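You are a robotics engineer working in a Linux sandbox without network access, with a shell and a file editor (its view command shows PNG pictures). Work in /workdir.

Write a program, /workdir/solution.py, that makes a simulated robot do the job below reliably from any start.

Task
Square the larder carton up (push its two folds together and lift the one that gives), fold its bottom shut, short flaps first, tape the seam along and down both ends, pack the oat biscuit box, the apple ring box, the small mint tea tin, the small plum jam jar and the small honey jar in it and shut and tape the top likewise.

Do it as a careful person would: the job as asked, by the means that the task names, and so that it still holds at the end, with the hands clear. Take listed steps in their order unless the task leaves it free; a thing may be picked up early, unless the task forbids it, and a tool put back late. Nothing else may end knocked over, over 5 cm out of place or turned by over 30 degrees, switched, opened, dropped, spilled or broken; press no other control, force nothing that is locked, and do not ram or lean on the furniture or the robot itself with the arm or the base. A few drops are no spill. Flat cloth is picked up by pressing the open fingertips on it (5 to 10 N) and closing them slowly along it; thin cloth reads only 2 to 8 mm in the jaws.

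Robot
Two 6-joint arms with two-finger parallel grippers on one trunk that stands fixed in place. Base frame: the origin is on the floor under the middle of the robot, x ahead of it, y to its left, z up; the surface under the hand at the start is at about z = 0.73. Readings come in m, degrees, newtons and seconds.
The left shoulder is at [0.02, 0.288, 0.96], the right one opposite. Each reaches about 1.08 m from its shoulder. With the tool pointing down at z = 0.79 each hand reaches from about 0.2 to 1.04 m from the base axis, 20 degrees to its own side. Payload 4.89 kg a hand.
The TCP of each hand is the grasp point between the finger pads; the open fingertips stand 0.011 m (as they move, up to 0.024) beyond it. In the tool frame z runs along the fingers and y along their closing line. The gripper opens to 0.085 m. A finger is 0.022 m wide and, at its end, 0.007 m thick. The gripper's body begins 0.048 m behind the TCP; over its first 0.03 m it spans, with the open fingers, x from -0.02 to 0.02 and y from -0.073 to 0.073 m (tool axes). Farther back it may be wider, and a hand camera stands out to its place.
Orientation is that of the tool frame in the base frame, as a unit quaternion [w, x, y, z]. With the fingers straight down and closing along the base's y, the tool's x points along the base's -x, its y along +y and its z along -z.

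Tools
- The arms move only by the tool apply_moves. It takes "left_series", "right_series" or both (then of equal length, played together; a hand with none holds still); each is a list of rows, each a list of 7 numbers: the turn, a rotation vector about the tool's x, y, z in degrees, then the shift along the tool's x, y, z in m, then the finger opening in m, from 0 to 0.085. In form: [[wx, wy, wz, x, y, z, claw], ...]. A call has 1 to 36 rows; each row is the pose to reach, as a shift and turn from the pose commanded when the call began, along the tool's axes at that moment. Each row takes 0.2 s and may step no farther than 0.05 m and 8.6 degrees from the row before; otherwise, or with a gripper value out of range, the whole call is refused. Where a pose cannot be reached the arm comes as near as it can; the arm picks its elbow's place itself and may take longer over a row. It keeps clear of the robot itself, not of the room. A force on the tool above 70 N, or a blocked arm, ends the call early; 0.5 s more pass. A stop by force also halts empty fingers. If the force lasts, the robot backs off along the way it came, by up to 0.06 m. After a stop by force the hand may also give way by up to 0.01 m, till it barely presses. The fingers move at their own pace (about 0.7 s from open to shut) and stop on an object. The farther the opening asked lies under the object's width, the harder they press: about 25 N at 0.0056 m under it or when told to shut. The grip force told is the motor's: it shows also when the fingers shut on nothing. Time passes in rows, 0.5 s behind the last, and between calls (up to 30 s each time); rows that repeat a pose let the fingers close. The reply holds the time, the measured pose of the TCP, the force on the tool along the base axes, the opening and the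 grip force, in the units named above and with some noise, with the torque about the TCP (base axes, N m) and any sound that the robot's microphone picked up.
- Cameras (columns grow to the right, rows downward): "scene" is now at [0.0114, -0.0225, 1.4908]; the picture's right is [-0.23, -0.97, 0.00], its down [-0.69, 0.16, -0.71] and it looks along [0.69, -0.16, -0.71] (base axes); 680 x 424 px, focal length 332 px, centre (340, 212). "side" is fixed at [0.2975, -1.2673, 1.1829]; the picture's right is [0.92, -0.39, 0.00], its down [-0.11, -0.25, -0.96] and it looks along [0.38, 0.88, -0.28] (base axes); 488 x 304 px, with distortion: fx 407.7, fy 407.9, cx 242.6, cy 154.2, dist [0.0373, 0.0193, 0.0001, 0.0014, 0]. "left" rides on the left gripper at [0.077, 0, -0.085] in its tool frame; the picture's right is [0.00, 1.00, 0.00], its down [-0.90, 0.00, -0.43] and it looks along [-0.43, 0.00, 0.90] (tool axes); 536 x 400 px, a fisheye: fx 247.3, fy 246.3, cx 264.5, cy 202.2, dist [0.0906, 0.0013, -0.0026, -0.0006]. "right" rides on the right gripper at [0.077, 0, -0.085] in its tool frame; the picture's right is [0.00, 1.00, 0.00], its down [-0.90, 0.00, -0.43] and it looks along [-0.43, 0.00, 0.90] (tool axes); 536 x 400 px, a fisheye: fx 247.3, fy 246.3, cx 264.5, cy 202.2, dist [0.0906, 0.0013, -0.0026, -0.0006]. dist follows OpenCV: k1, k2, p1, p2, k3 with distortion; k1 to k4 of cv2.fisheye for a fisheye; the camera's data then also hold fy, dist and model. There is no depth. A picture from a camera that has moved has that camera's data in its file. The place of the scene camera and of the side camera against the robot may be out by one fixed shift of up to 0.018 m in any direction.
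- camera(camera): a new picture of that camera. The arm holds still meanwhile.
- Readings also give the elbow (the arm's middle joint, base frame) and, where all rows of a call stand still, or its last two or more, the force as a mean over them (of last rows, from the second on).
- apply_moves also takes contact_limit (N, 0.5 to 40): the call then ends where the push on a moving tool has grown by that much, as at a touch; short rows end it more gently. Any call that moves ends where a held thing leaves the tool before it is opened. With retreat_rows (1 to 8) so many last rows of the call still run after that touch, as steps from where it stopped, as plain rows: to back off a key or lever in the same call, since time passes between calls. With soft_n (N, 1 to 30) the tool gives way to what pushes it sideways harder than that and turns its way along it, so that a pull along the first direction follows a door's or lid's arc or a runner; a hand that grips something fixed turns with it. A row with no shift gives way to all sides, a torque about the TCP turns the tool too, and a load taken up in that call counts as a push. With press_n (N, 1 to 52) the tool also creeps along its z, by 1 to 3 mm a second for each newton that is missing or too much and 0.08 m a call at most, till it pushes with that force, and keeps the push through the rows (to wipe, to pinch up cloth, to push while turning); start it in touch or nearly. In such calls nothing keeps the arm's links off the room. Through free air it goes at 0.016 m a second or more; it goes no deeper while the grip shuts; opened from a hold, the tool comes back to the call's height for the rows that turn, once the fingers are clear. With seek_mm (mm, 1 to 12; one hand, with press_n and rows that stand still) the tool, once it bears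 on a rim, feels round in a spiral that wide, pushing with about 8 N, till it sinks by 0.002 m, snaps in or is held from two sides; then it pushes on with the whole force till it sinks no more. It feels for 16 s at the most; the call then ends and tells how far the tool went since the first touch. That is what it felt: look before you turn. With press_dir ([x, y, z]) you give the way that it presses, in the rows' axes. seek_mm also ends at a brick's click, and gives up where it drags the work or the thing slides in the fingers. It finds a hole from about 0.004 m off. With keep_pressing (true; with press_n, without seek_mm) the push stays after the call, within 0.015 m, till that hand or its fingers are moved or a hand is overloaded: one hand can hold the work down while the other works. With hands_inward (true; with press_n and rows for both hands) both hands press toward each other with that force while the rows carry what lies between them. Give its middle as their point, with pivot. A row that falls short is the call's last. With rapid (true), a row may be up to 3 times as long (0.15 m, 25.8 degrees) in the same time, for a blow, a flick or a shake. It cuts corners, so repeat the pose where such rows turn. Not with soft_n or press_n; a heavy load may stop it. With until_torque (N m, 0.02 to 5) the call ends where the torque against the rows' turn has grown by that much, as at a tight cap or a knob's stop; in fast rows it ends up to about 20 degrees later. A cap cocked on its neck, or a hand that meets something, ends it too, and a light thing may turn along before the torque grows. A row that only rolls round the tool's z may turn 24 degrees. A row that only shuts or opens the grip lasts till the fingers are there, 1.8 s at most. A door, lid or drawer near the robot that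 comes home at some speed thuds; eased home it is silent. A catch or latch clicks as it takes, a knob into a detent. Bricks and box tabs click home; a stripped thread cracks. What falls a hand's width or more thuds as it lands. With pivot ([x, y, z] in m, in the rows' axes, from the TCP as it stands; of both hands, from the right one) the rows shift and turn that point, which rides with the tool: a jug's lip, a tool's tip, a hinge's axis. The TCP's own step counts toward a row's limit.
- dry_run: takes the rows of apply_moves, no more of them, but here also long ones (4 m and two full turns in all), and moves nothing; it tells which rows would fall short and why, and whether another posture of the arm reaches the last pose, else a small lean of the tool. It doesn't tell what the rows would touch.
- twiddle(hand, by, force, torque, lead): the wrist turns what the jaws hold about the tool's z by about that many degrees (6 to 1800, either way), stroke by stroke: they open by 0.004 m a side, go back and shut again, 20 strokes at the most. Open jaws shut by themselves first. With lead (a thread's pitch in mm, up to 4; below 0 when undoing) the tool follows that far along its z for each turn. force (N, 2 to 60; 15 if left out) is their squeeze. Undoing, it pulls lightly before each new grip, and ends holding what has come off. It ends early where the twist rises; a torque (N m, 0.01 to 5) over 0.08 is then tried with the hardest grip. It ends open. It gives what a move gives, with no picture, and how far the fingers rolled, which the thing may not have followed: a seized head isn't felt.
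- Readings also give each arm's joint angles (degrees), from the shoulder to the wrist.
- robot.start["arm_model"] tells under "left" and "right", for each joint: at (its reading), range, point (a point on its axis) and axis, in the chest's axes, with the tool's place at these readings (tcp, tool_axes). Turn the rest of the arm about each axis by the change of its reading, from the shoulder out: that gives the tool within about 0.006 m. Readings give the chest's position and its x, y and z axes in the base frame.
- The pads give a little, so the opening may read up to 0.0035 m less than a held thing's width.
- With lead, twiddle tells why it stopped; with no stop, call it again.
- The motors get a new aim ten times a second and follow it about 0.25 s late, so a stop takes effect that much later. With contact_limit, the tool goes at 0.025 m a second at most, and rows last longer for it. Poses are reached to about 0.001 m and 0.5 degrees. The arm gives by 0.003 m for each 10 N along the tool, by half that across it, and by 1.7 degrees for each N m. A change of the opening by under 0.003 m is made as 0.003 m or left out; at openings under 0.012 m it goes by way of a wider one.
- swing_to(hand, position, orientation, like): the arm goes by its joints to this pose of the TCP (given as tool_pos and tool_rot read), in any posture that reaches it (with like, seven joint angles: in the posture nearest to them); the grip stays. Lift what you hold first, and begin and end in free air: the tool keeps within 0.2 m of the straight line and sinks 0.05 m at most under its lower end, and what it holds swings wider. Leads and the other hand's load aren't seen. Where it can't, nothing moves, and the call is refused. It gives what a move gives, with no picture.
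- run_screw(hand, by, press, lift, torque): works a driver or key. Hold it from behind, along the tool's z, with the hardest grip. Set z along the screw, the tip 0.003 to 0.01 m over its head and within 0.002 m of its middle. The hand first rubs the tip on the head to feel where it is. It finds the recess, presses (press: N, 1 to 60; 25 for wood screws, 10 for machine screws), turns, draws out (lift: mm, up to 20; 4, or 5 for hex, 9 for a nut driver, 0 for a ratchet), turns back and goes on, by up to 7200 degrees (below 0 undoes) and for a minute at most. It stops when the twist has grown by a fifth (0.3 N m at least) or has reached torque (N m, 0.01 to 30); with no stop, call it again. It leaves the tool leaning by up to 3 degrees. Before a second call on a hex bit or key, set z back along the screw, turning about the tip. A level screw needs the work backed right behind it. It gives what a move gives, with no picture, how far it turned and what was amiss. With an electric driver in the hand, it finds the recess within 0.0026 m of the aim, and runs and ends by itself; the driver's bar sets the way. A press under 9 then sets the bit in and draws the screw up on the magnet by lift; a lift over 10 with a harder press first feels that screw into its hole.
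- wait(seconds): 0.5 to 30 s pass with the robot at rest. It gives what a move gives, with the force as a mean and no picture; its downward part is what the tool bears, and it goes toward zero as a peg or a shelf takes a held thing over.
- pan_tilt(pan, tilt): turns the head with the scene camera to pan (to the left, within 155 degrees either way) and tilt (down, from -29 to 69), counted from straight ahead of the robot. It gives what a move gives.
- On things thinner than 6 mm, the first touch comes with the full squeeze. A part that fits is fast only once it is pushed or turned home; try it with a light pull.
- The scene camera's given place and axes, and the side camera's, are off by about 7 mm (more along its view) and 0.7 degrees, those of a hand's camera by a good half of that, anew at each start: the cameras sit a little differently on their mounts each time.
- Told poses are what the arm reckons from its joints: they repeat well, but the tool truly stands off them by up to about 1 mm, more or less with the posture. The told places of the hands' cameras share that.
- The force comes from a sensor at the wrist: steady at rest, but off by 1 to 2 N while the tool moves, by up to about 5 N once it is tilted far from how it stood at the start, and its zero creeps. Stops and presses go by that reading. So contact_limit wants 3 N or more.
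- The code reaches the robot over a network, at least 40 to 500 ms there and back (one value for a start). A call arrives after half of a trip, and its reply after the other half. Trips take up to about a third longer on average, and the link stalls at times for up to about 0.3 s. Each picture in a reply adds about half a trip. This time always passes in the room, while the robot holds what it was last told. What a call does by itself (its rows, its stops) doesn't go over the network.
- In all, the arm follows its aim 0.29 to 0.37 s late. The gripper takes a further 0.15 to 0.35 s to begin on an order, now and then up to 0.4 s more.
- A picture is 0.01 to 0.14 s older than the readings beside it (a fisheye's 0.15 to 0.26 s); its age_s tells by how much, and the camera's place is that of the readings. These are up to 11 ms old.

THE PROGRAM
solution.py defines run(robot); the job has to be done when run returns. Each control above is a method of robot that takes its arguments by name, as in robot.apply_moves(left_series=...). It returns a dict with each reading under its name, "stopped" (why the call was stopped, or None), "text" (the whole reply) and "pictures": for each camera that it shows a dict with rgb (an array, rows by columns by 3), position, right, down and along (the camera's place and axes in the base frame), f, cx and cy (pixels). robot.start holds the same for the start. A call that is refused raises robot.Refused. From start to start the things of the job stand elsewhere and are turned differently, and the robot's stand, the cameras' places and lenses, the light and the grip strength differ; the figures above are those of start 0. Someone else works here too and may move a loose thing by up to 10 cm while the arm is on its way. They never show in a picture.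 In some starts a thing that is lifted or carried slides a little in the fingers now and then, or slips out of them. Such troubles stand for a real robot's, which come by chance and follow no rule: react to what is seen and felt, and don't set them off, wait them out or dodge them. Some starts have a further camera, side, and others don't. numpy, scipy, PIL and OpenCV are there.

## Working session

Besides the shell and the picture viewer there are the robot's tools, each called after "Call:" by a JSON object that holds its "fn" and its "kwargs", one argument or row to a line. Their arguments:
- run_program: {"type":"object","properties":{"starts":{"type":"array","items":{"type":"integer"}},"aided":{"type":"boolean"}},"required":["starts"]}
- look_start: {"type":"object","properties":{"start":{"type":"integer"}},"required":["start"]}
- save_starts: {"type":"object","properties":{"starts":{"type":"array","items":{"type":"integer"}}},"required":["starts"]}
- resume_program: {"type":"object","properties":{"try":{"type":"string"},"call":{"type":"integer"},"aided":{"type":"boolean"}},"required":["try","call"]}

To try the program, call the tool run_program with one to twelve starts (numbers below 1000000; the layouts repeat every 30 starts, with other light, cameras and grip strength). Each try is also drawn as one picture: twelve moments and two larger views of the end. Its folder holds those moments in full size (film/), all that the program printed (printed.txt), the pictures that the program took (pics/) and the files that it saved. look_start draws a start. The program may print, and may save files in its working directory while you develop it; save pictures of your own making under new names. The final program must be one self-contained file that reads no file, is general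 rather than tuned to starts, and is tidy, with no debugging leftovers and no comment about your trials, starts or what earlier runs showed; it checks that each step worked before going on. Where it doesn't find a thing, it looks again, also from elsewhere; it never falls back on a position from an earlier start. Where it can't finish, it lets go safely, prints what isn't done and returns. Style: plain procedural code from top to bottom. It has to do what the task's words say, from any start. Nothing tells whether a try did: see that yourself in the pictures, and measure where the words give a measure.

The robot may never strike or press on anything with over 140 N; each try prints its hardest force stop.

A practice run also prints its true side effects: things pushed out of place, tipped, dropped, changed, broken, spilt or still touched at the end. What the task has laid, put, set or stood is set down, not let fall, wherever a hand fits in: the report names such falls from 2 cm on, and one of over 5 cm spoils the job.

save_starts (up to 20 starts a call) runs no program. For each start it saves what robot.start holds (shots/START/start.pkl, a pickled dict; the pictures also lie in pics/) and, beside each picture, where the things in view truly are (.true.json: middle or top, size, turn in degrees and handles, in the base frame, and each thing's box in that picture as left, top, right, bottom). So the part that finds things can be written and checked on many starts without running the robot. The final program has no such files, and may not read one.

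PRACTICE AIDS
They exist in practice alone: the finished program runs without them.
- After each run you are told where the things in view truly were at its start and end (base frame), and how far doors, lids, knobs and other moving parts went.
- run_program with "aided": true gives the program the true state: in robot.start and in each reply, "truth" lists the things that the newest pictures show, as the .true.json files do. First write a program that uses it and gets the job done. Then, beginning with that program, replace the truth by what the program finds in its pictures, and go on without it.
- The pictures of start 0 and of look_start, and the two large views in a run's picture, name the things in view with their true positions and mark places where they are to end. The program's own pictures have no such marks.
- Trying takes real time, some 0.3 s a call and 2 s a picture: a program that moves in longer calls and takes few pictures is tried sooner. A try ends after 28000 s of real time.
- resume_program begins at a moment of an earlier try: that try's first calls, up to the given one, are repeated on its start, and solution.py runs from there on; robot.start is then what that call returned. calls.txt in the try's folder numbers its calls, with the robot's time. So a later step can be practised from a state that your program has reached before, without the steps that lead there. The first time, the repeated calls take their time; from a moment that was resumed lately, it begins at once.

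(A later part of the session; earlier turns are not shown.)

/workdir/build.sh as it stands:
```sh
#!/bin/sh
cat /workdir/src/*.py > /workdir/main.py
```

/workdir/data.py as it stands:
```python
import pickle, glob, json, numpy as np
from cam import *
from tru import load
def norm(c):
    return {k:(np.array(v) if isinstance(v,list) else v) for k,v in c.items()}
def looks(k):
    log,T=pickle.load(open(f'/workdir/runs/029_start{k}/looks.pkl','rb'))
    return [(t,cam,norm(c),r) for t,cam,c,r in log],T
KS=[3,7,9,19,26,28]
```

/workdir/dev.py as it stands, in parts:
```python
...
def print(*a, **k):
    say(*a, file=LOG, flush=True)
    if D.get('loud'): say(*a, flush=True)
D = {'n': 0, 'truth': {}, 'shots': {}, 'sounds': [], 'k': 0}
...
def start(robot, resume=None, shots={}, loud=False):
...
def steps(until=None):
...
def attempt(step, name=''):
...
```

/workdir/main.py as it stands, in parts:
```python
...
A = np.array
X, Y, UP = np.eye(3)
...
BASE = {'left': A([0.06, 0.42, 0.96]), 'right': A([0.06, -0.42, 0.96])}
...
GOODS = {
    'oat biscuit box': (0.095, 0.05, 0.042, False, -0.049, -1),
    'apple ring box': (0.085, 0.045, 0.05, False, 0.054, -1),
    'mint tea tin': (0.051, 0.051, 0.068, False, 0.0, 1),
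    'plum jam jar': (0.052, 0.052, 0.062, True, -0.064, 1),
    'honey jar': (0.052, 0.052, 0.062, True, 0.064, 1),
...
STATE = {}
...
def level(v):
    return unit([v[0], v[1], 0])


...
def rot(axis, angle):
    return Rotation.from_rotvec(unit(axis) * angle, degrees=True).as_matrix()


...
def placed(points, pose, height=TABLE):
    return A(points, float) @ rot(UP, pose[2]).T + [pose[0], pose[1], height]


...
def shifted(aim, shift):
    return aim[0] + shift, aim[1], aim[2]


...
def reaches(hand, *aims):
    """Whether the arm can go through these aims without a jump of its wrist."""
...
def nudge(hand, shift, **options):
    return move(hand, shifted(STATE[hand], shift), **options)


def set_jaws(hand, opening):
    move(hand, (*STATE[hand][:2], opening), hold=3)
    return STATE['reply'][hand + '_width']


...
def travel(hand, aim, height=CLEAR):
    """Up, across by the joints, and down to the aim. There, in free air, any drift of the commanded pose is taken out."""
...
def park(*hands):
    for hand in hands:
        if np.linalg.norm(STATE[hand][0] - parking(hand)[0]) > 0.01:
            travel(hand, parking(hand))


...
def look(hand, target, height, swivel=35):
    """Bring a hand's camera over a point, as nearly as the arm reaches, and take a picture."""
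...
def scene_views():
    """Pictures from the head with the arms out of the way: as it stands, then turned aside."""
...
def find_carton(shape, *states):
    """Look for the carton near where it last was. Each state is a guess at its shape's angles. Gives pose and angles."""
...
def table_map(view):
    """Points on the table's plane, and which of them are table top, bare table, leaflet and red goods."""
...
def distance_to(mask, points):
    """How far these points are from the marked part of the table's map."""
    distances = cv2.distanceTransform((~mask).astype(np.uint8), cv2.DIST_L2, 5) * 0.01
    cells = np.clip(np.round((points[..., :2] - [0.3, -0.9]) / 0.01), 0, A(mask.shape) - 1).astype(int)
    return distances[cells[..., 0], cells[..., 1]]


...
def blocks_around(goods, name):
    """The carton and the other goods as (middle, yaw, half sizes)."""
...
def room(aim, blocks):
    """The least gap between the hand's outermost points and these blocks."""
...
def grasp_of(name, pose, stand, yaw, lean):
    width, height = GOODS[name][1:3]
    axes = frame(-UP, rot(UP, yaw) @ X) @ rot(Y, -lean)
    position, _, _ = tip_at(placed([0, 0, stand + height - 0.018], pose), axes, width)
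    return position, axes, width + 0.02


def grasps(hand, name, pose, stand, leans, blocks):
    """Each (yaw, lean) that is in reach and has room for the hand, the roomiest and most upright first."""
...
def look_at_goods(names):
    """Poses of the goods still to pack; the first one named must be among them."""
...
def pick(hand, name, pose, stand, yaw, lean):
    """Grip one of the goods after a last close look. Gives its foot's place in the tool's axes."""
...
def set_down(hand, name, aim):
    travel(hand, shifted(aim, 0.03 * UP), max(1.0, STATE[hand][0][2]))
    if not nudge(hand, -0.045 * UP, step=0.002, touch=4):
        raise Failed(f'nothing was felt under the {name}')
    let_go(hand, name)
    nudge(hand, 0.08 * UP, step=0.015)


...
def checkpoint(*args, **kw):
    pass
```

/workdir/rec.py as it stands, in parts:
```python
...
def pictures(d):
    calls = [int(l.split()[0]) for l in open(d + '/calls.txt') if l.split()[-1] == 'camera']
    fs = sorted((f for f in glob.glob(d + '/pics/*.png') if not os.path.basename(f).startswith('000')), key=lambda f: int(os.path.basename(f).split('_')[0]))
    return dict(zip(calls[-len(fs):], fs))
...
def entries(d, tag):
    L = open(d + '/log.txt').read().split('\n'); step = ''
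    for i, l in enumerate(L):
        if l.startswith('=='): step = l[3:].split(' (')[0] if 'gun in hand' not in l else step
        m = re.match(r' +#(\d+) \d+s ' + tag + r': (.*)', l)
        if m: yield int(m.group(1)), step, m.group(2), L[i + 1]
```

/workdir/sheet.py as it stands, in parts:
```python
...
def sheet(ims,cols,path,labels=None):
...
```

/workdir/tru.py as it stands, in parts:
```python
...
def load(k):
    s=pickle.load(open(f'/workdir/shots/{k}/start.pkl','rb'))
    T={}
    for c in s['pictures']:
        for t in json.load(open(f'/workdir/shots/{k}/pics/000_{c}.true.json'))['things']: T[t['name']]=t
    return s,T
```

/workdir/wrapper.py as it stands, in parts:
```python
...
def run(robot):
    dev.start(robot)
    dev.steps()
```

```bash
cd /workdir; ls runs | tail -30; cat rec.py; cat sheet.py; cat tru.py; cat ed.py; ls runs/057_start3 | head -60; grep -n -E "FAILED|moved|goods|close look" runs/057_start3/log.txt | cut -c1-260
```

```text
054_start15
054_start16
054_start7
055_start17
055_start18
055_start19
055_start20
055_start21
055_start22
055_start23
055_start24
055_start25
055_start26
055_start27
055_start28
056_start28
057_start1
057_start11
057_start19
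057_start2
057_start20
057_start21
057_start23
057_start28
057_start29
057_start3
057_start7
057_start9
058_start19
059_start28
"""Offline access to the pictures and log of a run."""
import glob, json, os, re, numpy as np
from PIL import Image
import main as M
A = np.array
def pictures(d):
    calls = [int(l.split()[0]) for l in open(d + '/calls.txt') if l.split()[-1] == 'camera']
    fs = sorted((f for f in glob.glob(d + '/pics/*.png') if not os.path.basename(f).startswith('000')), key=lambda f: int(os.path.basename(f).split('_')[0]))
    return dict(zip(calls[-len(fs):], fs))
def nums(s): return A([float(x) for x in re.findall(r'-?\d+\.?\d*(?:e-?\d+)?', s)])
def mount(d):
    for l in open(d + '/log.txt'):
        if 'calibration' in l: v = nums(l.split('calibration:')[1]); m = np.append(v[3:6] / 1000, v[6:9])
    return m
def view(f, m=np.zeros(6)):
    p = json.load(open(f[:-4] + '.json')); p['rgb'] = np.array(Image.open(f).convert('RGB'))
    return dict(M.remounted(M.develop(p), m), rgb=p['rgb'])
def entries(d, tag):
    L = open(d + '/log.txt').read().split('\n'); step = ''
    for i, l in enumerate(L):
        if l.startswith('=='): step = l[3:].split(' (')[0] if 'gun in hand' not in l else step
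        m = re.match(r' +#(\d+) \d+s ' + tag + r': (.*)', l)
        if m: yield int(m.group(1)), step, m.group(2), L[i + 1]
import pickle,sys,numpy as np
from PIL import Image,ImageDraw
def sheet(ims,cols,path,labels=None):
    w=max(i.width for i in ims);h=max(i.height for i in ims)
    rows=(len(ims)+cols-1)//cols
    S=Image.new('RGB',(w*cols,h*rows))
    for k,i in enumerate(ims):
        S.paste(i,((k%cols)*w,(k//cols)*h))
        if labels:
            d=ImageDraw.Draw(S); d.rectangle(((k%cols)*w,(k//cols)*h,(k%cols)*w+6*len(str(labels[k]))+6,(k//cols)*h+12),fill=(0,0,0)); d.text(((k%cols)*w+3,(k//cols)*h+1),str(labels[k]),fill=(255,255,0))
    S.save(path)
import pickle,json,numpy as np
def load(k):
    s=pickle.load(open(f'/workdir/shots/{k}/start.pkl','rb'))
    T={}
    for c in s['pictures']:
        for t in json.load(open(f'/workdir/shots/{k}/pics/000_{c}.true.json'))['things']: T[t['name']]=t
    return s,T
def edit(path, *pairs):
    path = '/workdir/src/' + path + '.py' if '.' not in path else path
    s = open(path).read()
    for a, b in pairs:
        assert s.count(a) == 1, (path, s.count(a), a)
        s = s.replace(a, b)
    open(path, 'w').write(s)
def between(path, first, last, new):
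    path = '/workdir/src/' + path + '.py' if '.' not in path else path
    s = open(path).read()
    assert s.count(first) == 1, (path, s.count(first), first)
    i = s.index(first); j = s.index(last, i + 1) if last else len(s)
    open(path, 'w').write(s[:i] + new + s[j:])
calls.txt
film
film.png
log.txt
o_015_carton.png
o_041_carton.png
o_043_carton.png
o_055_carton.png
o_057_carton.png
o_068_carton.png
o_088_carton.png
o_090_carton.png
o_097_carton.png
o_099_gun.png
o_107_in_hand.png
o_109_seam.png
o_143_in_hand.png
o_152_carton.png
o_155_carton.png
o_167_carton.png
o_169_carton.png
o_181_carton.png
o_183_carton.png
o_189_close_look.png
o_202_close_look.png
o_217_carton.png
o_223_close_look.png
o_236_close_look.png
o_249_carton.png
o_255_close_look.png
o_261_fail_scene.png
o_262_fail_left.png
o_263_fail_right.png
o_267_carton.png
o_272_close_look.png
o_277_fail_scene.png
o_278_fail_left.png
o_279_fail_right.png
o_283_carton.png
o_288_close_look.png
o_293_fail_scene.png
o_294_fail_left.png
o_295_fail_right.png
o_299_carton.png
o_304_close_look.png
o_308_fail_scene.png
o_309_fail_left.png
o_310_fail_right.png
pics
printed.txt
solution.py
state_0.pkl
state_104.pkl
state_13.pkl
state_153.pkl
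state_167.pkl
state_181.pkl
state_214.pkl
state_247.pkl
state_41.pkl
1:== find the carton, the tape gun and the goods (call 0, 0s, cpu 0)
18:     moved arder carton by [-0.009 -0.06 0] to [0.857, -0.22, 0.732] -100.0 0
26:     moved arder carton by [0.035 0.044 0.124] to [0.892, -0.176, 0.856] 135.0 90
33:     moved arder carton by [-0.016 0.015 0] to [0.876, -0.161, 0.856] 136.0 90
59:     moved lue tape gun by [0.35 0.19 0.096] to [0.933, -0.33, 1.082] -15.0 90
84:     moved lue tape gun by [-0.327 0.115 0.046] to [0.606, -0.215, 1.128] -50.0 89
95:     moved arder carton by [-0.026 -0.029 -0.124] to [0.85, -0.188, 0.732] 134.0 0
103:     moved arder carton by [0.044 0.015 0.05] to [0.894, -0.173, 0.782] -45.0 90
109:  #185 617s goods: {apple:((0.8379 0.1299 -56.3) 0.01 0.97), plum :((1.0 0.1718 6.4) 0.01 1.0), oat b:((0.9005 0.1971 -56.6) 0.01 1.0), mint :((0.9578 0.1121 33.7) 0.01 0.99), honey:((0.9717 0.2513 10.8) 0.01 0.95)} 
110:  #189 635s close look: oat biscuit box [0.898 0.2059 -55.8] [-0.0025 0.0087 0.8021] 0.8411 0.01 
113:     moved  biscuit box by [-0.142 -0.137 -0.01] to [0.757, 0.062, 0.751] 123.0 0
114:  #202 672s close look: oat biscuit box [0.758 0.0615 -57.3] [0.0002 0.0009 -0.5498] 0.8702 0 
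119:     moved  biscuit box by [0.032 -0.278 0.007] to [0.789, -0.216, 0.758] -45.0 0
122:  #219 722s goods: {apple:((0.8378 0.1303 -56.6) 0.01 0.97), plum :((1.0 0.1721 6.4) 0.01 1.0), mint :((0.9573 0.1124 33.8) 0.01 1.0), honey:((0.9714 0.2515 5.4) 0.01 0.95)} 
123:  #223 738s close look: apple ring box [0.8391 0.132 -55.7] [0.0014 0.0017 0.8747] 0.847 0.01 
126:     moved ple ring box by [-0.079 -0.05 -0.01] to [0.757, 0.08, 0.755] 123.0 0
127:  #236 775s close look: apple ring box [0.7582 0.0802 -57.3] [-0 0.0011 -0.2008] 0.8707 0 
132:     moved ple ring box by [0.099 -0.367 0.007] to [0.856, -0.287, 0.762] 135.0 0
135:  #251 815s goods: {plum :((1.0 0.172 5.2) 0.01 1.0), mint :((0.9577 0.1124 33.7) 0.01 0.99), honey:((0.9716 0.2515 10.4) 0.01 0.95)} 
136:  #255 830s close look: mint tea tin [0.9526 0.1137 34.4] [-0.0051 0.0013 0.7614] 1.0 0.01 
140:FAILED at #260 pack the mint tea tin: Failed('it slipped out of the fingers') @pack:1294 make_way:1278 move_to_bare_table:1268 set_down:1220 travel:250 move:216 play:209
141:     moved mint tea tin by [-0.012 -0.183 -0.019] to [0.945, -0.071, 0.755] 164.0 90
145:  #269 860s goods: {plum :((1.0 0.1721 4.0) 0.01 1.0), mint :((0.9504 -0.0508 -8.0) 0 0.79), honey:((0.9716 0.2512 -2.0) 0.01 0.95)} 
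146:  #272 872s close look: mint tea tin [0.9539 -0.0666 -17.1] [0.0035 -0.0159 -9.1] 0.6107 0 
150:FAILED at #276 pack the mint tea tin: Failed('the mint tea tin is not in the jaws') @pack:1293 pick:1208
151:     moved mint tea tin by [-0.001 -0.009 0] to [0.944, -0.08, 0.755] 165.0 90
155:  #285 900s goods: {plum :((1.0 0.1723 -0.5946) 0.01 1.0), mint :((0.9422 -0.0577 -12.6) 0 0.74), honey:((0.9716 0.2516 13.5) 0.01 0.95)} 
156:  #288 912s close look: mint tea tin [0.9491 -0.0743 -15.5] [0.0069 -0.0165 -2.9] 0.6737 0 
160:FAILED at #292 pack the mint tea tin: Failed('the mint tea tin is not in the jaws') @pack:1293 pick:1208
161:     moved mint tea tin by [0 -0.007 0] to [0.942, -0.086, 0.755] 166.0 90
165:  #301 939s goods: {plum :((1.0 0.172 5.3) 0.01 1.0), mint :((0.9417 -0.0655 -11.5) 0 0.75), honey:((0.9717 0.2513 0.1722) 0.01 0.95)} 
166:  #304 952s close look: mint tea tin [0.9502 -0.0821 -14.1] [0.0085 -0.0166 -2.6] 0.5815 0 
169:FAILED at #307 pack the mint tea tin: Failed('the mint tea tin is not in the jaws') @pack:1293 pick:1208
```

```bash
cd /workdir; python - <<'E'
from tru import load
import json
r = load(3)
print(type(r))
try:
    for x in r: print(x if not isinstance(r, dict) else (x, r[x]))
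except Exception as e: print(e)
E
```

```text
<class 'tuple'>
{'stopped': None, 'text': 'time_s: 0.0\nleft_tool_pos: [0.5959, 0.2729, 1.0125]\nleft_tool_rot: [0.0, 0.0, 1.0, -0.001]\nleft_contact_force: [0.0, 0.0, 0.0]\nleft_wrist_torque: [0.0, 0.0, 0.0]\nleft_width: 0.0852\nleft_grip_force: 0.0\nleft_joint angles: [1.3, 9.1, 0.0, 99.5, 108.6, 89.9, 1.4]\nleft_elbow: [0.127, 0.4109, 1.3801]\nright_tool_pos: [0.5211, -0.2077, 1.0439]\nright_tool_rot: [0.0, 0.001, 1.0, 0.0]\nright_contact_force: [0.0, 0.0, 0.0]\nright_wrist_torque: [0.0, 0.0, 0.0]\nright_width: 0.0852\nright_grip_force: 0.0\nright_joint angles: [9.4, 1.4, 0.0, 103.2, 104.6, 90.0, 9.5]\nright_elbow: [0.069, -0.411, 1.3852]\nchest position: [0.0, 0.0, 0.96]\nchest axes: [[1.0, -0.0002, 0.0], [0.0002, 1.0, 0.0], [0.0, 0.0, 1.0]]\nhead pan, tilt: [9.1, 38.3]', 'time_s': 0.0, 'left_tool_pos': [0.5959, 0.2729, 1.0125], 'left_tool_rot': [0.0, 0.0, 1.0, -0.001], 'left_contact_force': [0.0, 0.0, 0.0], 'left_wrist_torque': [0.0, 0.0, 0.0], 'left_width': 0.0852, 'left_grip_force': 0.0, 'left_joint angles': [1.3, 9.1, 0.0, 99.5, 108.6, 89.9, 1.4], 'left_elbow': [0.127, 0.4109, 1.3801], 'right_tool_pos': [0.5211, -0.2077, 1.0439], 'right_tool_rot': [0.0, 0.001, 1.0, 0.0], 'right_contact_force': [0.0, 0.0, 0.0], 'right_wrist_torque': [0.0, 0.0, 0.0], 'right_width': 0.0852, 'right_grip_force': 0.0, 'right_joint angles': [9.4, 1.4, 0.0, 103.2, 104.6, 90.0, 9.5], 'right_elbow': [0.069, -0.411, 1.3852], 'chest position': [0.0, 0.0, 0.96], 'chest axes': [[1.0, -0.0002, 0.0], [0.0002, 1.0, 0.0], [0.0, 0.0, 1.0]], 'head pan, tilt': [9.1, 38.3], 'pictures': {'scene': {'position': array([0.0194, 0.0168, 1.5026]), 'right': array([ 0.1571, -0.9876,  0.    ]), 'down': array([-0.6121, -0.0974, -0.7848]), 'along': array([ 0.775 ,  0.1233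, -0.6198]), 'f': 276.9, 'cx': 340.0, 'cy': 212.0, 'age_s': 0.025, 'rgb': array([[[136, 121, 107],
        [133, 119, 104],
        [136, 123, 108],
        ...,
        [154, 137, 123],
        [154, 137, 123],
        [159, 142, 128]],

       [[136, 121, 107],
        [135, 122, 107],
        [134, 122, 107],
        ...,
        [154, 139, 124],
        [155, 139, 124],
        [156, 140, 125]],

       [[136, 122, 107],
        [135, 122, 107],
        [135, 122, 107],
        ...,
        [154, 138, 124],
        [155, 139, 124],
        [157, 141, 126]],

       ...,

       [[ 99,  28,  15],
        [ 98,  28,  15],
        [100,  29,  17],
        ...,
        [120,  71,  46],
        [123,  76,  53],
        [ 29,   0,   0]],

       [[ 99,  28,  16],
        [ 98,  28,  15],
        [ 99,  28,  15],
        ...,
        [121,  72,  46],
        [123,  74,  49],
        [123,  76,  53]],

       [[ 99,  29,  16],
        [ 98,  27,  15],
        [ 97,  25,  13],
        ...,
        [122,  71,  45],
        [120,  69,  43],
        [122,  71,  47]]], shape=(424, 680, 3), dtype=uint8)}, 'right': {'position': array([ 0.4443, -0.2073,  1.1286]), 'right': array([2.9e-03, 1.0e+00, 5.0e-04]), 'down': array([ 0.9029, -0.0028,  0.4301]), 'along': array([ 4.301e-01, -7.000e-04, -9.029e-01]), 'f': 247.3, 'cx': 264.5, 'cy': 202.2, 'fy': 246.3, 'dist': array([ 0.0906,  0.0013, -0.0026, -0.0006]), 'model': 'fisheye', 'age_s': 0.175, 'rgb': array([[[3, 2, 1],
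        [0, 0, 0],
        [0, 0, 0],
        ...,
        [2, 2, 2],
        [0, 1, 1],
        [0, 1, 1]],

       [[0, 0, 0],
        [0, 0, 0],
        [0, 0, 0],
        ...,
        [1, 0, 1],
        [0, 0, 1],
        [0, 1, 1]],

       [[1, 1, 3],
        [0, 0, 0],
        [0, 0, 0],
        ...,
        [0, 0, 0],
        [0, 0, 0],
        [2, 2, 1]],

       ...,

       [[2, 2, 1],
        [2, 1, 1],
        [1, 1, 2],
        ...,
        [0, 0, 0],
        [1, 1, 1],
        [0, 0, 1]],

       [[1, 1, 1],
        [1, 0, 0],
        [1, 1, 0],
        ...,
        [0, 0, 0],
        [1, 1, 1],
        [1, 1, 1]],

       [[1, 1, 0],
        [2, 0, 1],
        [2, 1, 2],
        ...,
        [0, 0, 0],
        [0, 0, 0],
        [1, 0, 0]]], shape=(400, 536, 3), dtype=uint8)}, 'left': {'position': array([0.5193, 0.2735, 1.097 ]), 'right': array([ 5.0e-04,  1.0e+00, -1.5e-03]), 'down': array([9.027e-01, 2.000e-04, 4.303e-01]), 'along': array([ 0.4303, -0.0016, -0.9027]), 'f': 247.3, 'cx': 264.5, 'cy': 202.2, 'fy': 246.3, 'dist': array([ 0.0906,  0.0013, -0.0026, -0.0006]), 'model': 'fisheye', 'age_s': 0.195, 'rgb': array([[[0, 0, 0],
        [0, 0, 0],
        [0, 0, 0],
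        ...,
        [1, 0, 0],
        [1, 0, 0],
        [3, 0, 0]],

       [[0, 0, 0],
        [0, 0, 0],
        [0, 0, 0],
        ...,
        [1, 0, 1],
        [1, 0, 0],
        [0, 0, 0]],

       [[0, 1, 0],
        [0, 0, 0],
        [0, 0, 0],
        ...,
        [0, 0, 0],
        [0, 0, 0],
        [0, 0, 0]],

       ...,

       [[0, 0, 0],
        [0, 0, 0],
        [0, 1, 1],
        ...,
        [1, 2, 0],
        [2, 2, 2],
        [2, 0, 1]],

       [[0, 0, 0],
        [2, 1, 1],
        [1, 0, 1],
        ...,
        [4, 4, 0],
        [0, 2, 0],
        [2, 2, 3]],

       [[0, 1, 0],
        [0, 1, 0],
        [0, 0, 0],
        ...,
        [2, 3, 1],
        [1, 1, 1],
        [6, 6, 7]]], shape=(400, 536, 3), dtype=uint8)}, 'side': {'position': array([ 0.3574, -0.7639,  1.1122]), 'right': array([ 0.7784, -0.6277,  0.    ]), 'down': array([-0.1837, -0.2278, -0.9562]), 'along': array([ 0.6003,  0.7444, -0.2926]), 'f': 407.7, 'cx': 242.6, 'cy': 154.2, 'fy': 407.9, 'dist': array([0.0373, 0.0193, 0.0001, 0.0014, 0.    ]), 'model': 'radial', 'age_s': 0.094, 'rgb': array([[[114, 102,  92],
        [208, 193, 180],
        [195, 179, 167],
        ...,
        [198, 175, 150],
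        [188, 165, 135],
        [155, 128,  94]],

       [[ 42,  32,  23],
        [167, 154, 143],
        [203, 189, 175],
        ...,
        [201, 180, 154],
        [194, 168, 139],
        [157, 128,  95]],

       [[ 21,  11,   2],
        [ 78,  64,  54],
        [179, 164, 154],
        ...,
        [201, 180, 157],
        [198, 173, 145],
        [142, 114,  80]],

       ...,

       [[ 81,  52,  46],
        [ 78,  49,  41],
        [ 76,  48,  39],
        ...,
        [128,  82,  16],
        [129,  82,  23],
        [136,  86,  33]],

       [[ 77,  49,  41],
        [ 77,  50,  42],
        [ 79,  49,  42],
        ...,
        [126,  79,  15],
        [135,  87,  28],
        [143,  91,  41]],

       [[ 70,  42,  37],
        [ 66,  39,  31],
        [ 75,  46,  37],
        ...,
        [124,  77,  14],
        [135,  88,  31],
        [148, 100,  47]]], shape=(304, 488, 3), dtype=uint8)}}, 'arm_model': {'left': {'at': [1.35, 9.14, 0.0, 99.46, 108.64, 89.91, 1.38], 'range': [[-170.0, 170.0], [-95.0, 112.0], [0.0, 0.0], [2.0, 164.0], [-66.0, 273.0], [-170.0, 170.0], [-175.0, 175.0]], 'point': [[0.06, 0.42, 0.0], [0.0568, 0.282, 0.0], [0.0568, 0.282, 0.0], [0.1273, 0.4114, 0.4196], [0.4987, 0.4027, 0.2946], [0.4958, 0.2757, 0.2946], [0.5958, 0.2732, 0.1947]], 'axis': [[0.0, 0.0, -1.0], [0.0235, 0.9997, 0.0], [0.0, 0.0, 0.0], [0.0235, 0.9997, 0.0], [-0.0235, -0.9997, 0.0], [0.9997, -0.0235, 0.0007], [-0.0006, 0.0015, 1.0]], 'slides': [False, False, False, False, False, False, False], 'tcp': [0.5959, 0.273, 0.0526], 'tool_axes': [[-1.0, -0.0006, -0.0006], [-0.0006, 1.0, -0.0015], [0.0006, -0.0015, -1.0]]}, 'right': {'at': [9.42, 1.37, 0.0, 103.24, 104.64, 89.99, 9.53], 'range': [[-170.0, 170.0], [-95.0, 112.0], [0.0, 0.0], [2.0, 164.0], [-66.0, 273.0],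 [-170.0, 170.0], [-175.0, 175.0]], 'point': [[0.06, -0.42, 0.0], [0.0374, -0.2839, 0.0], [0.0374, -0.2839, 0.0], [0.0689, -0.4114, 0.4249], [0.4431, -0.3493, 0.326], [0.4223, -0.2241, 0.326], [0.521, -0.2077, 0.226]], 'axis': [[0.0, 0.0, 1.0], [-0.1637, 0.9865, 0.0], [0.0, 0.0, 0.0], [-0.1637, 0.9865, 0.0], [0.1637, -0.9865, 0.0], [-0.9865, -0.1637, -0.0006], [0.0005, 0.0002, -1.0]], 'slides': [False, False, False, False, False, False, False], 'tcp': [0.5211, -0.2076, 0.084], 'tool_axes': [[-1.0, 0.0019, -0.0005], [0.0019, 1.0, 0.0002], [0.0005, 0.0002, -1.0]]}}}
{'larder carton': {'name': 'larder carton', 'centre': [0.866, -0.16, 0.732], 'size': [0.22, 0.101, 0.004], 'yaw': -99.0, 'tilt': 0, 'foot_top_z': [0.73, 0.733]}, 'oat biscuit box': {'name': 'oat biscuit box', 'centre': [0.899, 0.199, 0.761], 'size': [0.095, 0.05, 0.042], 'yaw': 124.0, 'tilt': 0, 'foot_top_z': [0.74, 0.782], 'box': [159, 151, 198, 174]}, 'larder carton inside': {'name': 'larder carton inside', 'top': [0.822, -0.153, 0.808], 'size': [0.208, 0.138], 'yaw': -99.0}, 'apple ring box': {'name': 'apple ring box', 'centre': [0.836, 0.13, 0.765], 'size': [0.085, 0.045, 0.05], 'yaw': 124.0, 'tilt': 0, 'foot_top_z': [0.74, 0.79], 'box': [152, 159, 190, 186]}, 'small mint tea tin': {'name': 'small mint tea tin', 'centre': [0.957, 0.112, 0.774], 'size': [0.051, 0.051, 0.068], 'yaw': 124.0, 'tilt': 0, 'foot_top_z': [0.74, 0.808], 'box': [201, 146, 225, 177]}, 'small plum jam jar': {'name': 'small plum jam jar', 'centre': [1.024, 0.174, 0.771], 'size': [0.052, 0.052, 0.062], 'yaw': 124.0, 'tilt': 0, 'foot_top_z': [0.74, 0.802], 'box': [212, 141, 229, 165]}, 'small honey jar': {'name': 'small honey jar', 'centre': [0.97, 0.254, 0.771], 'size': [0.052, 0.052, 0.062], 'yaw': 124.0, 'tilt': 0, 'foot_top_z': [0.74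, 0.802], 'box': [181, 138, 199, 160]}, 'larder carton back bottom flap': {'name': 'larder carton back bottom flap', 'centre': [0.754, -0.294, 0.741], 'handles': [[0.719, -0.325, 0.741]], 'moves': 'turns', 'axis': [-0.16, -0.99, 0.0], 'pivot': [0.792, -0.3, 0.741], 'now': 0.0, 'shut_open': [90.0, 0.0], 'box': [206, 229, 309, 304]}, 'larder carton right bottom flap': {'name': 'larder carton right bottom flap', 'centre': [0.752, -0.329, 0.734], 'handles': [[0.727, -0.301, 0.734]], 'moves': 'turns', 'axis': [0.16, 0.99, -0.03], 'pivot': [0.79, -0.336, 0.734], 'now': -0.0, 'shut_open': [90.0, 0.0], 'box': [225, 260, 311, 305]}, 'larder carton front bottom flap': {'name': 'larder carton front bottom flap', 'centre': [0.778, -0.146, 0.732], 'handles': [[0.754, -0.106, 0.732]], 'moves': 'turns', 'axis': [0.16, 0.99, 0.0], 'pivot': [0.816, -0.152, 0.732], 'now': 0.0, 'shut_open': [90.0, 0.0], 'box': [177, 212, 235, 260]}, 'larder carton left bottom flap': {'name': 'larder carton left bottom flap', 'centre': [0.787, -0.112, 0.738], 'handles': [[0.754, -0.131, 0.739]], 'moves': 'turns', 'axis': [-0.16, -0.99, 0.03], 'pivot': [0.825, -0.118, 0.738], 'now': 0.0, 'shut_open': [90.0, 0.0], 'box': [179, 204, 241, 238]}, 'larder goods board': {'name': 'larder goods board', 'centre': [0.922, 0.164, 0.735], 'size': [0.19, 0.26, 0.01], 'yaw': 124.0, 'tilt': 0, 'foot_top_z': [0.73, 0.74], 'box': [140, 157, 239, 195]}}
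```

```bash
cd /workdir; python - <<'E'
import rec, sheet
from PIL import Image
P = rec.pictures('runs/057_start3')
ims = [Image.open(P[k]) for k in (185, 269, 272)]
P = rec.pictures('runs/057_start7')
k = [e[0] for e in rec.entries('runs/057_start7', 'goods')][0]
ims.append(Image.open(P[k]))
sheet.sheet(ims, 2, '/tmp/v.png')
E
```

```text
(no output)
```

View /tmp/v.png

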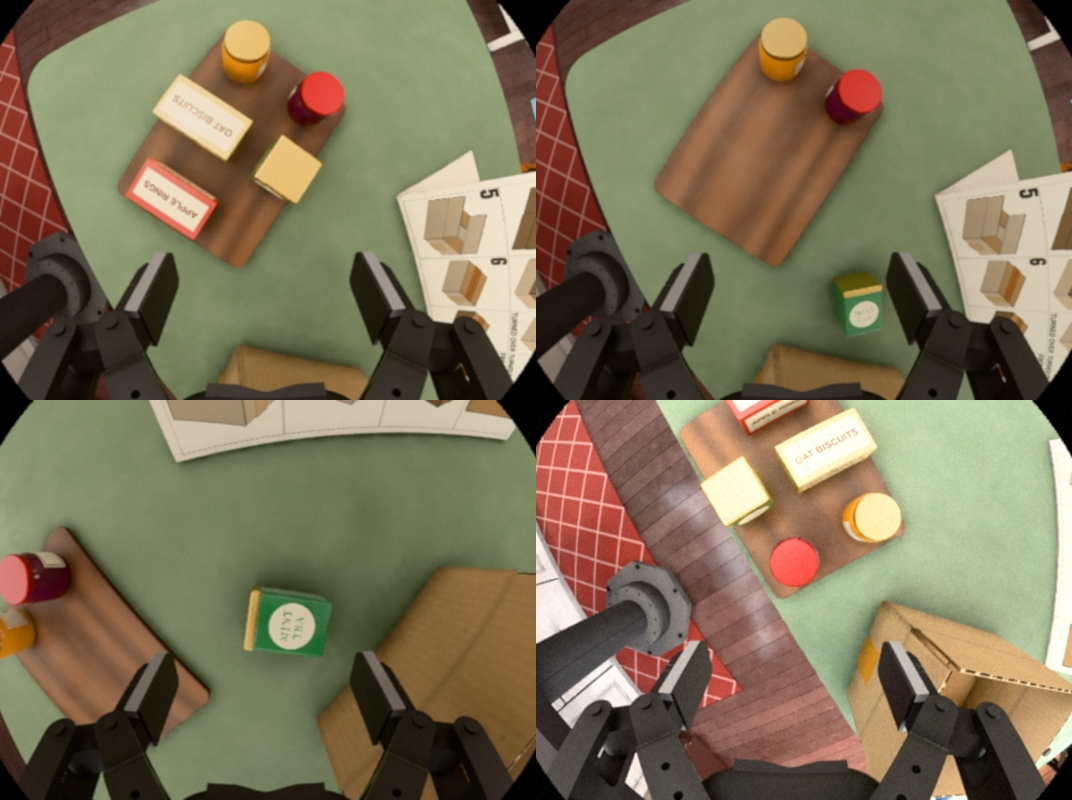

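```bash
cd /workdir; for d in runs/057_start* runs/055_start*; do echo $d $(grep -c 'close look' $d/log.txt) $(grep -m1 '== pack the oat' $d/log.txt | cut -d'(' -f2 | cut -d, -f1) $(grep -m1 'goods:' $d/log.txt | grep -o 'oat b:([^)]*)') $(grep -m1 survey $d/log.txt | cut -d: -f2); done; cat fake.py | head -90
```

```text
runs/057_start1 9 call 185 oat b:((0.8399 0.2045 42.1) [0.9 -0.5414 -3.6] [0.84 -0.19 -45.0] [0.8665 0.2316 0]
runs/057_start11 13 call 176 oat b:((0.7898 -0.006 62.7) [0.769 -0.668 -5.0] [0.73 -0.25 -45.0] [0.8061 0.038 0]
runs/057_start19 0 [0.7603 -0.5962 0.9198] [0.74 -0.27 -45.0] [0.8351 0.1185 0]
runs/057_start2 5 call 179 oat b:((0.8663 0.1386 29.7) [0.8356 -0.5827 6.6] [0.79 -0.27 -45.0] [0.8209 0.1016 0]
runs/057_start20 10 call 195 oat b:((0.8724 0.1427 -45.7) [0.8504 -0.6344 -21.7] [0.79 -0.28 -45.0] [0.8813 0.1004 0]
runs/057_start21 10 call 182 oat b:((0.9431 0.2974 31.4) [0.9019 -0.4909 -19.1] [0.84 -0.17 -45.0] [0.9064 0.2336 0]
runs/057_start23 5 call 202 oat b:((0.8358 0.2697 -0.9052) [0.8416 -0.4996 5.8] [0.79 -0.14 -45.0] [0.773 0.2537 0]
runs/057_start28 6 call 244 oat b:((0.5725 0.0605 -54.1) [1.1 -0.4526 58.8] [0.73 -0.25 -45.0] [0.5214 0.1089 0]
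runs/057_start29 6 call 177 oat b:((0.7951 0.1003 48.9) [0.8378 -0.5943 -15.0] [0.79 -0.27 -45.0] [0.8207 0.15 0]
runs/057_start3 8 call 181 oat b:((0.9005 0.1971 -56.6) [0.8561 -0.5401 -16.3] [0.84 -0.23 -45.0] [0.9487 0.1542 0]
runs/057_start7 7 call 276 oat b:((0.8697 0.0016 0.4273) [0.957 -0.6789 -7.1] [0.89 -0.34 -45.0] [0.798 -0.0615 0]
runs/057_start9 9 call 177 oat b:((0.8138 0.2338 -85.5) [0.7527 -0.5473 -0.8912] [0.74 -0.19 -45.0] [0.804 0.174 0]
runs/055_start17 8 call 175 oat b:((0.8931 0.1503 32.0) [0.8793 -0.581 -0.0709] [0.84 -0.31 -45.0] [0.8526 0.091 0]
runs/055_start18 6 call 174 oat b:((0.7774 0.1282 68.7) [0.7619 -0.5806 7.2] [0.74 -0.26 -45.0] [0.7823 0.0519 0]
runs/055_start19 0 [0.761 -0.5953 0.9105] [0.74 -0.27 -45.0] [0.835 0.1179 0]
runs/055_start20 0 [0.8509 -0.6344 -21.8] [0.79 -0.28 -45.0] [0.8813 0.1004 0]
runs/055_start21 0 [0.9016 -0.4911 -19.0] [0.84 -0.17 -45.0] [0.903 0.2411 0]
runs/055_start22 7 call 174 oat b:((0.9535 0.0621 -35.8) [0.8997 -0.6341 -8.0] [0.84 -0.24 -45.0] [0.9017 0.1015 0]
runs/055_start23 0 [0.8418 -0.4997 5.9] [0.79 -0.14 -45.0] [0.7732 0.2577 0]
runs/055_start24 5 call 173 oat b:((0.8559 0.0943 52.5) [0.8331 -0.681 0.1513] [0.79 -0.29 -45.0] [0.8285 0.025 0]
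runs/055_start25 6 call 172 oat b:((0.8604 0.0832 -14.2) [0.7272 -0.6321 -0.6302] [0.69 -0.26 -45.0] [0.7859 0.0634 0]
runs/055_start26 8 call 192 oat b:((0.9156 0.0444 2.1) [0.9456 -0.7192 -14.2] [0.88 -0.29 -45.0] [0.9519 0.0358 0]
runs/055_start27 7 call 176 oat b:((0.9197 0.1148 -15.1) [0.8197 -0.5748 -1.7] [0.79 -0.25 -45.0] [0.8503 0.1083 0]
runs/055_start28 0 [1.1 -0.4535 58.8] [0.73 -0.25 -45.0] [0.5257 0.1086 0]
"""Offline: play the whole job on nominal poses, report reach and clearance."""
import sys, re, pickle, types, traceback, numpy as np
from tru import load
from data import norm
src = open('main.py').read()
src = re.sub(r"raise Failed\((?!f?'the [^\n]*(cannot reach|out of reach))", "(", src).replace("> highest +", "> 1 + highest +").replace("nudge(hand, -0.035 * UP, step=0.002", "nudge(hand, -0.048 * UP, step=0.002").replace("eased = squeeze + ", "eased = squeeze + 0 * ").replace("excess = np.dot(", "excess = 0 * np.dot(0 * normal, normal) * np.dot(").replace("normal) - push\n", "normal)\n").replace("if 'snap' in STATE['heard']:", "if lean == 42:")
M = types.ModuleType('M'); exec(compile(src, 'main.py', 'exec'), M.__dict__)
from numpy import array as A
S = M.STATE; UP = M.UP
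C, L = pickle.load(open('coarse.pkl', 'rb')), pickle.load(open('leaf.pkl', 'rb'))
LIM = A([[-170, 170], [-95, 112], [8, 164], [-66, 273], [8, 170], [-175, 175]])
W = {}
def spheres(hand, aim):
    q = M.joints_for(hand, *aim[:2]); side = np.sign(M.BASE[hand][1]); z = aim[1][:, 2]
    out, across = M.rot(UP, -side * q[0]).T[:2]; ac = -side * across
    el = M.BASE[hand] + 0.425 * (M.sin(q[1]) * out + M.cos(q[1]) * UP)
    w1 = el + 0.392 * (M.sin(q[1] + q[2]) * out + M.cos(q[1] + q[2]) * UP)
    w2 = w1 + 0.134 * ac; w3 = aim[0] - 0.242 * z; link = (w3 - w2) / 0.1
    seg = lambda a, b, n, r, nm: [(p, r, nm) for p in np.linspace(a, b, n)]
    P = seg(el, w1, 10, 0.04, 'fore') + seg(w1 - 0.015 * ac, w2, 5, 0.041, 'w1') + seg(w2 - 0.02 * link, w3, 4, 0.041, 'w2') + seg(w3 - 0.02 * z, aim[0] - 0.135 * z, 5, 0.04, 'w3')
    h = aim[2] / 2
    for nm, pts in (('tip', M.box([-.011, .011], [-h - .007, h + .007], [0.011 if h > .035 else 0.02])), ('joint', M.box([-.012, .012], [-h - .031, h + .031], [-.028])),
                    ('knuckle', M.box([-.018, .018], [-.068, 0, .068], [-.076])), ('cam', M.box([.068, .1], [-.018, .018], [-.085, -.115])), ('back', M.box([-.057], [-.018, .018], [-.085, -.12]))):
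        P += [(p, 0, nm) for p in aim[0] + pts @ aim[1].T]
    return A([p for p, _, _ in P]), A([r for _, r, _ in P]), [n for _, _, n in P]
def boxdist(P, c, R, half):
    d = np.abs((P - c) @ R) - half
    return np.linalg.norm(np.maximum(d, 0), axis=1) + np.minimum(d.max(1), 0)
def flag(key, val):
    key = (W['step'],) + key
    if key not in W['out'] or val < W['out'][key][0]: W['out'][key] = (val, W['line'])
def check(hands):
    sp = {}
    for h in ('left', 'right'):
        q = M.joints_for(h, *S[h][:2])
        if q is None: flag((h, 'FAR'), -1); return
        m = np.minimum(q - LIM[:, 0], LIM[:, 1] - q)
        if h in hands:
            if m.min() < 1: flag((h, f'LIMIT{m.argmin()}'), m.min() / 1000)
            if h in W['q'] and np.abs(q - W['q'][h]).max() > 40: flag((h, f'JUMP{np.abs(q - W["q"][h]).argmax()}'), -1)
        W['q'][h] = q
        sp[h] = spheres(h, S[h])
    for h in hands:
        P, r, nm = sp[h]; tips = A([n in ('tip',) for n in nm]); fingers = A([n in ('tip', 'joint') for n in nm])
        obs = {'table': np.where(M.distance_to(W['table']['top'], P) < r + 0.02, P[:, 2] - 0.73 + tips * 0.1 + 0.005, 1)}
        lp = L[W['k']]
        obs['leaf'] = boxdist(P, M.placed([0, 0.0725, 0.13], lp), M.rot(UP, lp[2]) @ M.rot(M.X, -29), A([0.212, 0.003, 0.15]))
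        for n, (p, st, _) in W['goods'].items():
            half = A(M.GOODS[n][:3]) / 2
            obs[n.split()[0]] = boxdist(P, M.placed([0, 0, st + half[2]], p), M.rot(UP, p[2]), half) + (0.1 * fingers if W['step'].startswith('pack') else 0)
        if not (W['step'].startswith('tape') and h == 'right'):
            g = S['gun']; Rg = M.rot(UP, g[2]); Q = P - M.placed([0.036, 0.008, 0], g)
            obs['gun'] = np.minimum.reduce([np.hypot(np.maximum(np.hypot(Q[:, 0], Q[:, 1]) - 0.054, 0), np.maximum(Q[:, 2] - 0.058, 0)), boxdist(P, M.placed([-0.09, -0.017, 0.029], g), Rg, A([0.063, 0.011, 0.02])), boxdist(P, M.placed([0.115, -0.04, 0.029], g), Rg, A([0.04, 0.022, 0.029]))])
        if W['step'].startswith(('tape', 'fold')) or W['step'].startswith('pack'):
            c = S['carton']; top = 0.18 if 'bottom' in W['step'] or 'pack' in W['step'] else 0.108
            d = boxdist(P, M.placed([0, 0, top / 2], c), M.rot(UP, c[2]), A([0.113, 0.078, top / 2])) + 0.1 * tips
            obs['carton'] = d + 0.1 * fingers * ('fold' in W['step'])
            if 'pack' in W['step']:
                obs['carton'] = np.minimum.reduce([boxdist(P, M.placed([sx * 0.1117, sy * 0.0767, 0.09], c), M.rot(UP, c[2]), A([0.0017 if sx else 0.11, 0.0017 if sy else 0.075, 0.0895])) for sx, sy in ((1, 0), (-1, 0), (0, 1), (0, -1))])
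        o = 'left' if h == 'right' else 'right'
        obs['arm'] = (np.linalg.norm(P[:, None] - sp[o][0], axis=2) - sp[o][1]).min(1) - 0.01
        for n, d in obs.items():
            d = d - r
            if d.min() < W['tol']: flag((h, nm[d.argmin()], n), d.min())
def play(way, step=0.04, turn=8.0, hold=0, touch=None, **kw):
    st = traceback.extract_stack(); W['line'] = next(f'{f.name}:{f.lineno}' for f in st[::-1][1:] if f.name not in ('move', 'nudge', 'travel', 'set_jaws', 'park')) + ('T' if any(f.name == 'travel' for f in st) else '')
    rows = M.rows_along(way, step, turn)
    W['time'] += 0.2 * (len(rows) + hold) + 0.8
    if touch and step <= 0.002: rows = rows[:max(1, len(rows) // 2)]
    for i, row in enumerate(rows):
        S.update(row)
        if step > 0.01 or i % 3 == 0 or i == len(rows) - 1: check(list(row))
    for h in way[0]: S['reply'][h + '_width'] = S[h][2]
    S['heard'] += 'rip snap' if abs(W.get('lean', 0)) < 99 else ''
    return bool(touch and step <= 0.002)
M.play = play
M.force = lambda h: np.zeros(3)
M.snap = lambda c: W['view']
M.read_aim = lambda h: S[h]
M.search = lambda view, body, guess, *a: (A(guess, float), 1.0)
M.polish = lambda f, start, steps: A(start, float)
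M.gun_in_hand = lambda: True
M.seam_offset = lambda *a: 0
M.check_tape = lambda end: M.find_carton(M.partial(M.standing_carton, end, 0, 90, 90, 90, 90))
M.press_down = lambda *a: np.zeros(3)
def fit_carton(view, shape, angles):
    n = W.setdefault('folds', {}).get(W['step'], 0)
    want = [(0, 0, 0, 0, 0), (0, 66, 66, 0, 0), (0, 86, 86, 46, 46)][min(n, 2)] if len(angles) == 5 else angles
    return (1.0 if tuple(want) == tuple(angles) else 0.9), np.append(S['carton'], angles)
M.fit_carton = fit_carton
```

```bash
cd /workdir; ./build.sh; grep -m1 'goods:' runs/057_start28/log.txt; cat > solution.py <<'E'
import sys
sys.path.insert(0, '/workdir')
import dev, pickle
from main import *

def run(robot):
    dev.start(robot, ('057_start28', 244), loud=True)
    find_carton(partial(standing_carton, 'top'))
    names = list(GOODS)
    goods = look_at_goods(names)
    table = table_map(next(scene_views()))
    spots = table['grid'][::2, ::2].reshape(-1, 3)
    spots = spots[(distance_to(~table['bare'], spots) > 0.07) & (np.linalg.norm(spots - BASE['right'], axis=1) < 0.9)]
    used = []
    def lay(name, on_board):
        pose, stand, _ = goods[name]
        blocks = blocks_around(goods, name)
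        for hand in ('right', 'left'):
            for yaw, lean in grasps(hand, name, pose, stand, (-42, 42), blocks):
                g = grasp_of(name, pose, stand, yaw, lean)
                centre = placed([0, 0, stand + GOODS[name][2] / 2], pose)
                turn = rot(g[1][:, 1], 90 * np.sign(lean))
                cands = [placed([0, 0, stand], pose)] if on_board else sorted((s for s in spots if all(np.linalg.norm(s - u) > 0.11 for u in used)), key=lambda s: np.linalg.norm(s[:2] - pose[:2]))[:40]
                for s in cands:
                    aim = s + UP * GOODS[name][1] / 2 + turn @ (g[0] - centre), turn @ g[1], g[2]
                    if reaches(hand, aim, shifted(aim, 0.1 * UP)) and room(aim, blocks) > 0.01:
                        pick(hand, name, pose, stand, yaw, lean)
                        set_down(hand, name, (*aim[:2], STATE[hand][2]))
                        park('left'); used.append(s); goods[name] = A([*s[:2], 0]), 0, 1
                        return
        print('no way', name)
    def tumble(name):
        pose, stand, _ = goods[name]
        blocks = blocks_around(goods, name)
        for hand in ('right', 'left'):
            for yaw, lean in grasps(hand, name, pose, stand, (0, -10, 10), blocks):
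                g = grasp_of(name, pose, stand, yaw, lean)
                for s, sign in product(sorted((s for s in spots if all(np.linalg.norm(s - u) > 0.15 for u in used)), key=lambda s: np.linalg.norm(s[:2] - pose[:2]))[:60], (1, -1)):
                    turn = rot(level(g[1][:, 0]), 58 * sign)
                    aim = s + UP * 0.046, turn @ g[1], g[2]
                    if reaches(hand, aim, shifted(aim, 0.1 * UP)) and room(aim, blocks) > 0.03:
                        pick(hand, name, pose, stand, yaw, lean)
                        travel(hand, (aim[0] + 0.04 * UP, aim[1], STATE[hand][2]))
                        nudge(hand, -0.06 * UP, step=0.003, touch=4)
                        STATE['put down'] = {}
                        set_jaws(hand, 0.075)
                        nudge(hand, -0.06 * aim[1][:, 2] + 0.01 * UP, step=0.01)
                        park('left'); used.append(s); goods[name] = A([*s[:2], 0]), 0, 1
                        return
        print('no way', name)
    for n in names[:2]: dev.attempt(partial(tumble, n), n)
    for n, b in (('mint tea tin', False), ('plum jam jar', True), ('honey jar', False)): dev.attempt(partial(lay, n, b), n)
    park('left', 'right')
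    dev.checkpoint('laid')
    log = []
    for n in names:
        for sw, off in ((35, 0.0), (-80, 0.07)):
            look('right', placed([off, 0, 0.06], goods[n][0]), 0.26, sw)
            r = robot.camera(camera='right'); dev.D['n'] += 1
            log.append((r['pictures']['right'], r['truth']))
    pickle.dump((log, STATE['mount']['right'], STATE['carton']), open('laid.pkl', 'wb'))
E
```

```text
  #248 780s goods: {apple:((0.6331 0.1296 -54.4) 0.01 0.96), plum :((0.4482 0.0807 5.7) 0.01 1.0), oat b:((0.5725 0.0605 -54.1) 0.01 1.0), mint :((0.513 0.1436 35.0) 0.01 1.0), honey:((0.5148 0.0116 2.0) 0.01 0.63)} 
```

Call:
{"fn": "resume_program", "kwargs": {
  "try": "057_start28",
  "call": 244,
  "aided": true
}}

```text
start 28: the program crashed; ended at 727 s after 1 calls; force stops 0; side effects: none; picture: runs/060_start28/film.png
truly, at the start (base frame, m): larder carton middle [0.706, -0.169, 0.732], turned -30.0 degrees; oat biscuit box middle [0.575, 0.062, 0.761], turned -53.0 degrees; larder carton inside top [0.684, -0.207, 0.808], turned -30.0 degrees; apple ring box middle [0.634, 0.133, 0.765], turned -53.0 degrees; small mint tea tin middle [0.513, 0.145, 0.774], turned -53.0 degrees; small plum jam jar middle [0.449, 0.08, 0.771], turned -53.0 degrees; small honey jar middle [0.507, 0.003, 0.771], turned -53.0 degrees; larder carton left bottom flap middle [0.633, -0.225, 0.738], turned to 0.0 degrees (shut 90.0, open 0.0); larder carton front bottom flap middle [0.662, -0.246, 0.732], turned to 0.0 degrees (shut 90.0, open 0.0); larder carton back bottom flap middle [0.792, -0.32, 0.741], turned to 0.0 degrees (shut 90.0, open 0.0); larder carton left wall middle [0.675, -0.151, 0.738], turned to 2.0 degrees (shut 90.0,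 open 0.0); larder goods board middle [0.55, 0.095, 0.735], turned -53.0 degrees; larder carton back wall middle [0.836, -0.243, 0.741], turned to 178.0 degrees (shut 90.0, open 0.0); larder carton right bottom flap middle [0.824, -0.334, 0.734], turned to -0.0 degrees (shut 90.0, open 0.0); larder carton left top flap middle [0.717, -0.077, 0.738], turned to 0.0 degrees (shut 90.0, open 0.0); larder carton front top flap middle [0.75, -0.092, 0.732], turned to 0.0 degrees (shut 90.0, open 0.0)
truly, at the end (base frame, m): larder carton middle [0.956, 0.138, 0.856], turned 144.0 degrees; oat biscuit box middle [0.576, 0.061, 0.761], turned -53.0 degrees; larder carton inside top [0.912, 0.076, 0.901], turned 144.0 degrees; apple ring box middle [0.635, 0.133, 0.765], turned -53.0 degrees; small mint tea tin middle [0.513, 0.144, 0.774], turned -53.0 degrees; small plum jam jar middle [0.45, 0.079, 0.771], turned -53.0 degrees; small honey jar middle [0.528, -0.012, 0.771], turned -56.0 degrees
truly, parts that move: larder carton left bottom flap turns from 90 (shut) to 0 (open) degrees: 0 at the start, 0 to 90 on the way, 89.7 at the end; larder carton front bottom flap turns from 90 (shut) to 0 (open) degrees: 0 at the start, 0 to 90.3 on the way, 89.8 at the end; larder carton back bottom flap turns from 90 (shut) to 0 (open) degrees: 0 at the start, 0 to 90.3 on the way, 89.7 at the end; larder carton left wall turns from 90 (shut) to 0 (open) degrees: 2 at the start, 2 to 89.7 on the way, 89.7 at the end; larder carton back wall turns from 90 (shut) to 0 (open) degrees: 178 at the start, 90.3 to 178 on the way, 90.3 at the end; larder carton right bottom flap turns from 90 (shut) to 0 (open) degrees: -0 at the start, -0 to 90 on the way, 89.7 at the end; larder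 carton left top flap turns from 90 (shut) to 0 (open) degrees: 0 at the start, 0 to 0.5 on the way, 0.5 at the end; larder carton front top flap turns from 90 (shut) to 0 (open) degrees: 0 at the start, 0 to 0 on the way, 0 at the end
Traceback (most recent call last):
  File "solution.py", line 8, in run
    find_carton(partial(standing_carton, 'top'))
    ~~~~~~~~~~~^^^^^^^^^^^^^^^^^^^^^^^^^^^^^^^^^
  File "/workdir/main.py", line 506, in find_carton
    view = look('right', middle, 0.34 - 0.45 * top, swivel)
  File "/workdir/main.py", line 318, in look
    travel(hand, first_in_reach(hand, map(aim, np.arange(0, 0.5, 0.02)), lambda a: [a]))
    ~~~~~~^^^^^^^^^^^^^^^^^^^^^^^^^^^^^^^^^^^^^^^^^^^^^^^^^^^^^^^^^^^^^^^^^^^^^^^^^^^^^^
  File "/workdir/main.py", line 250, in travel
    move(hand, *way, end, aim, step=0.045, turn=8.4, hold=2)
    ~~~~^^^^^^^^^^^^^^^^^^^^^^^^^^^^^^^^^^^^^^^^^^^^^^^^^^^^
  File "/workdir/main.py", line 216, in move
    return play([{hand: aim} for aim in aims], **options)
  File "/workdir/main.py", line 206, in play
    raise Failed(stop)
main.Failed: the right hand cannot reach
```

```bash
cd /workdir; python - <<'E'
s = open('solution.py').read()
s = s.replace("dev.start(robot, ('057_start28', 244), loud=True)", "dev.start(robot)\n    dev.steps('pack the oat biscuit box')")
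s = s.replace("print('no way', name)", "dev.print('no way', name)")
open('solution.py', 'w').write(s)
open('exp_lay.py', 'w').write(s)
E
```

```text
(no output)
```

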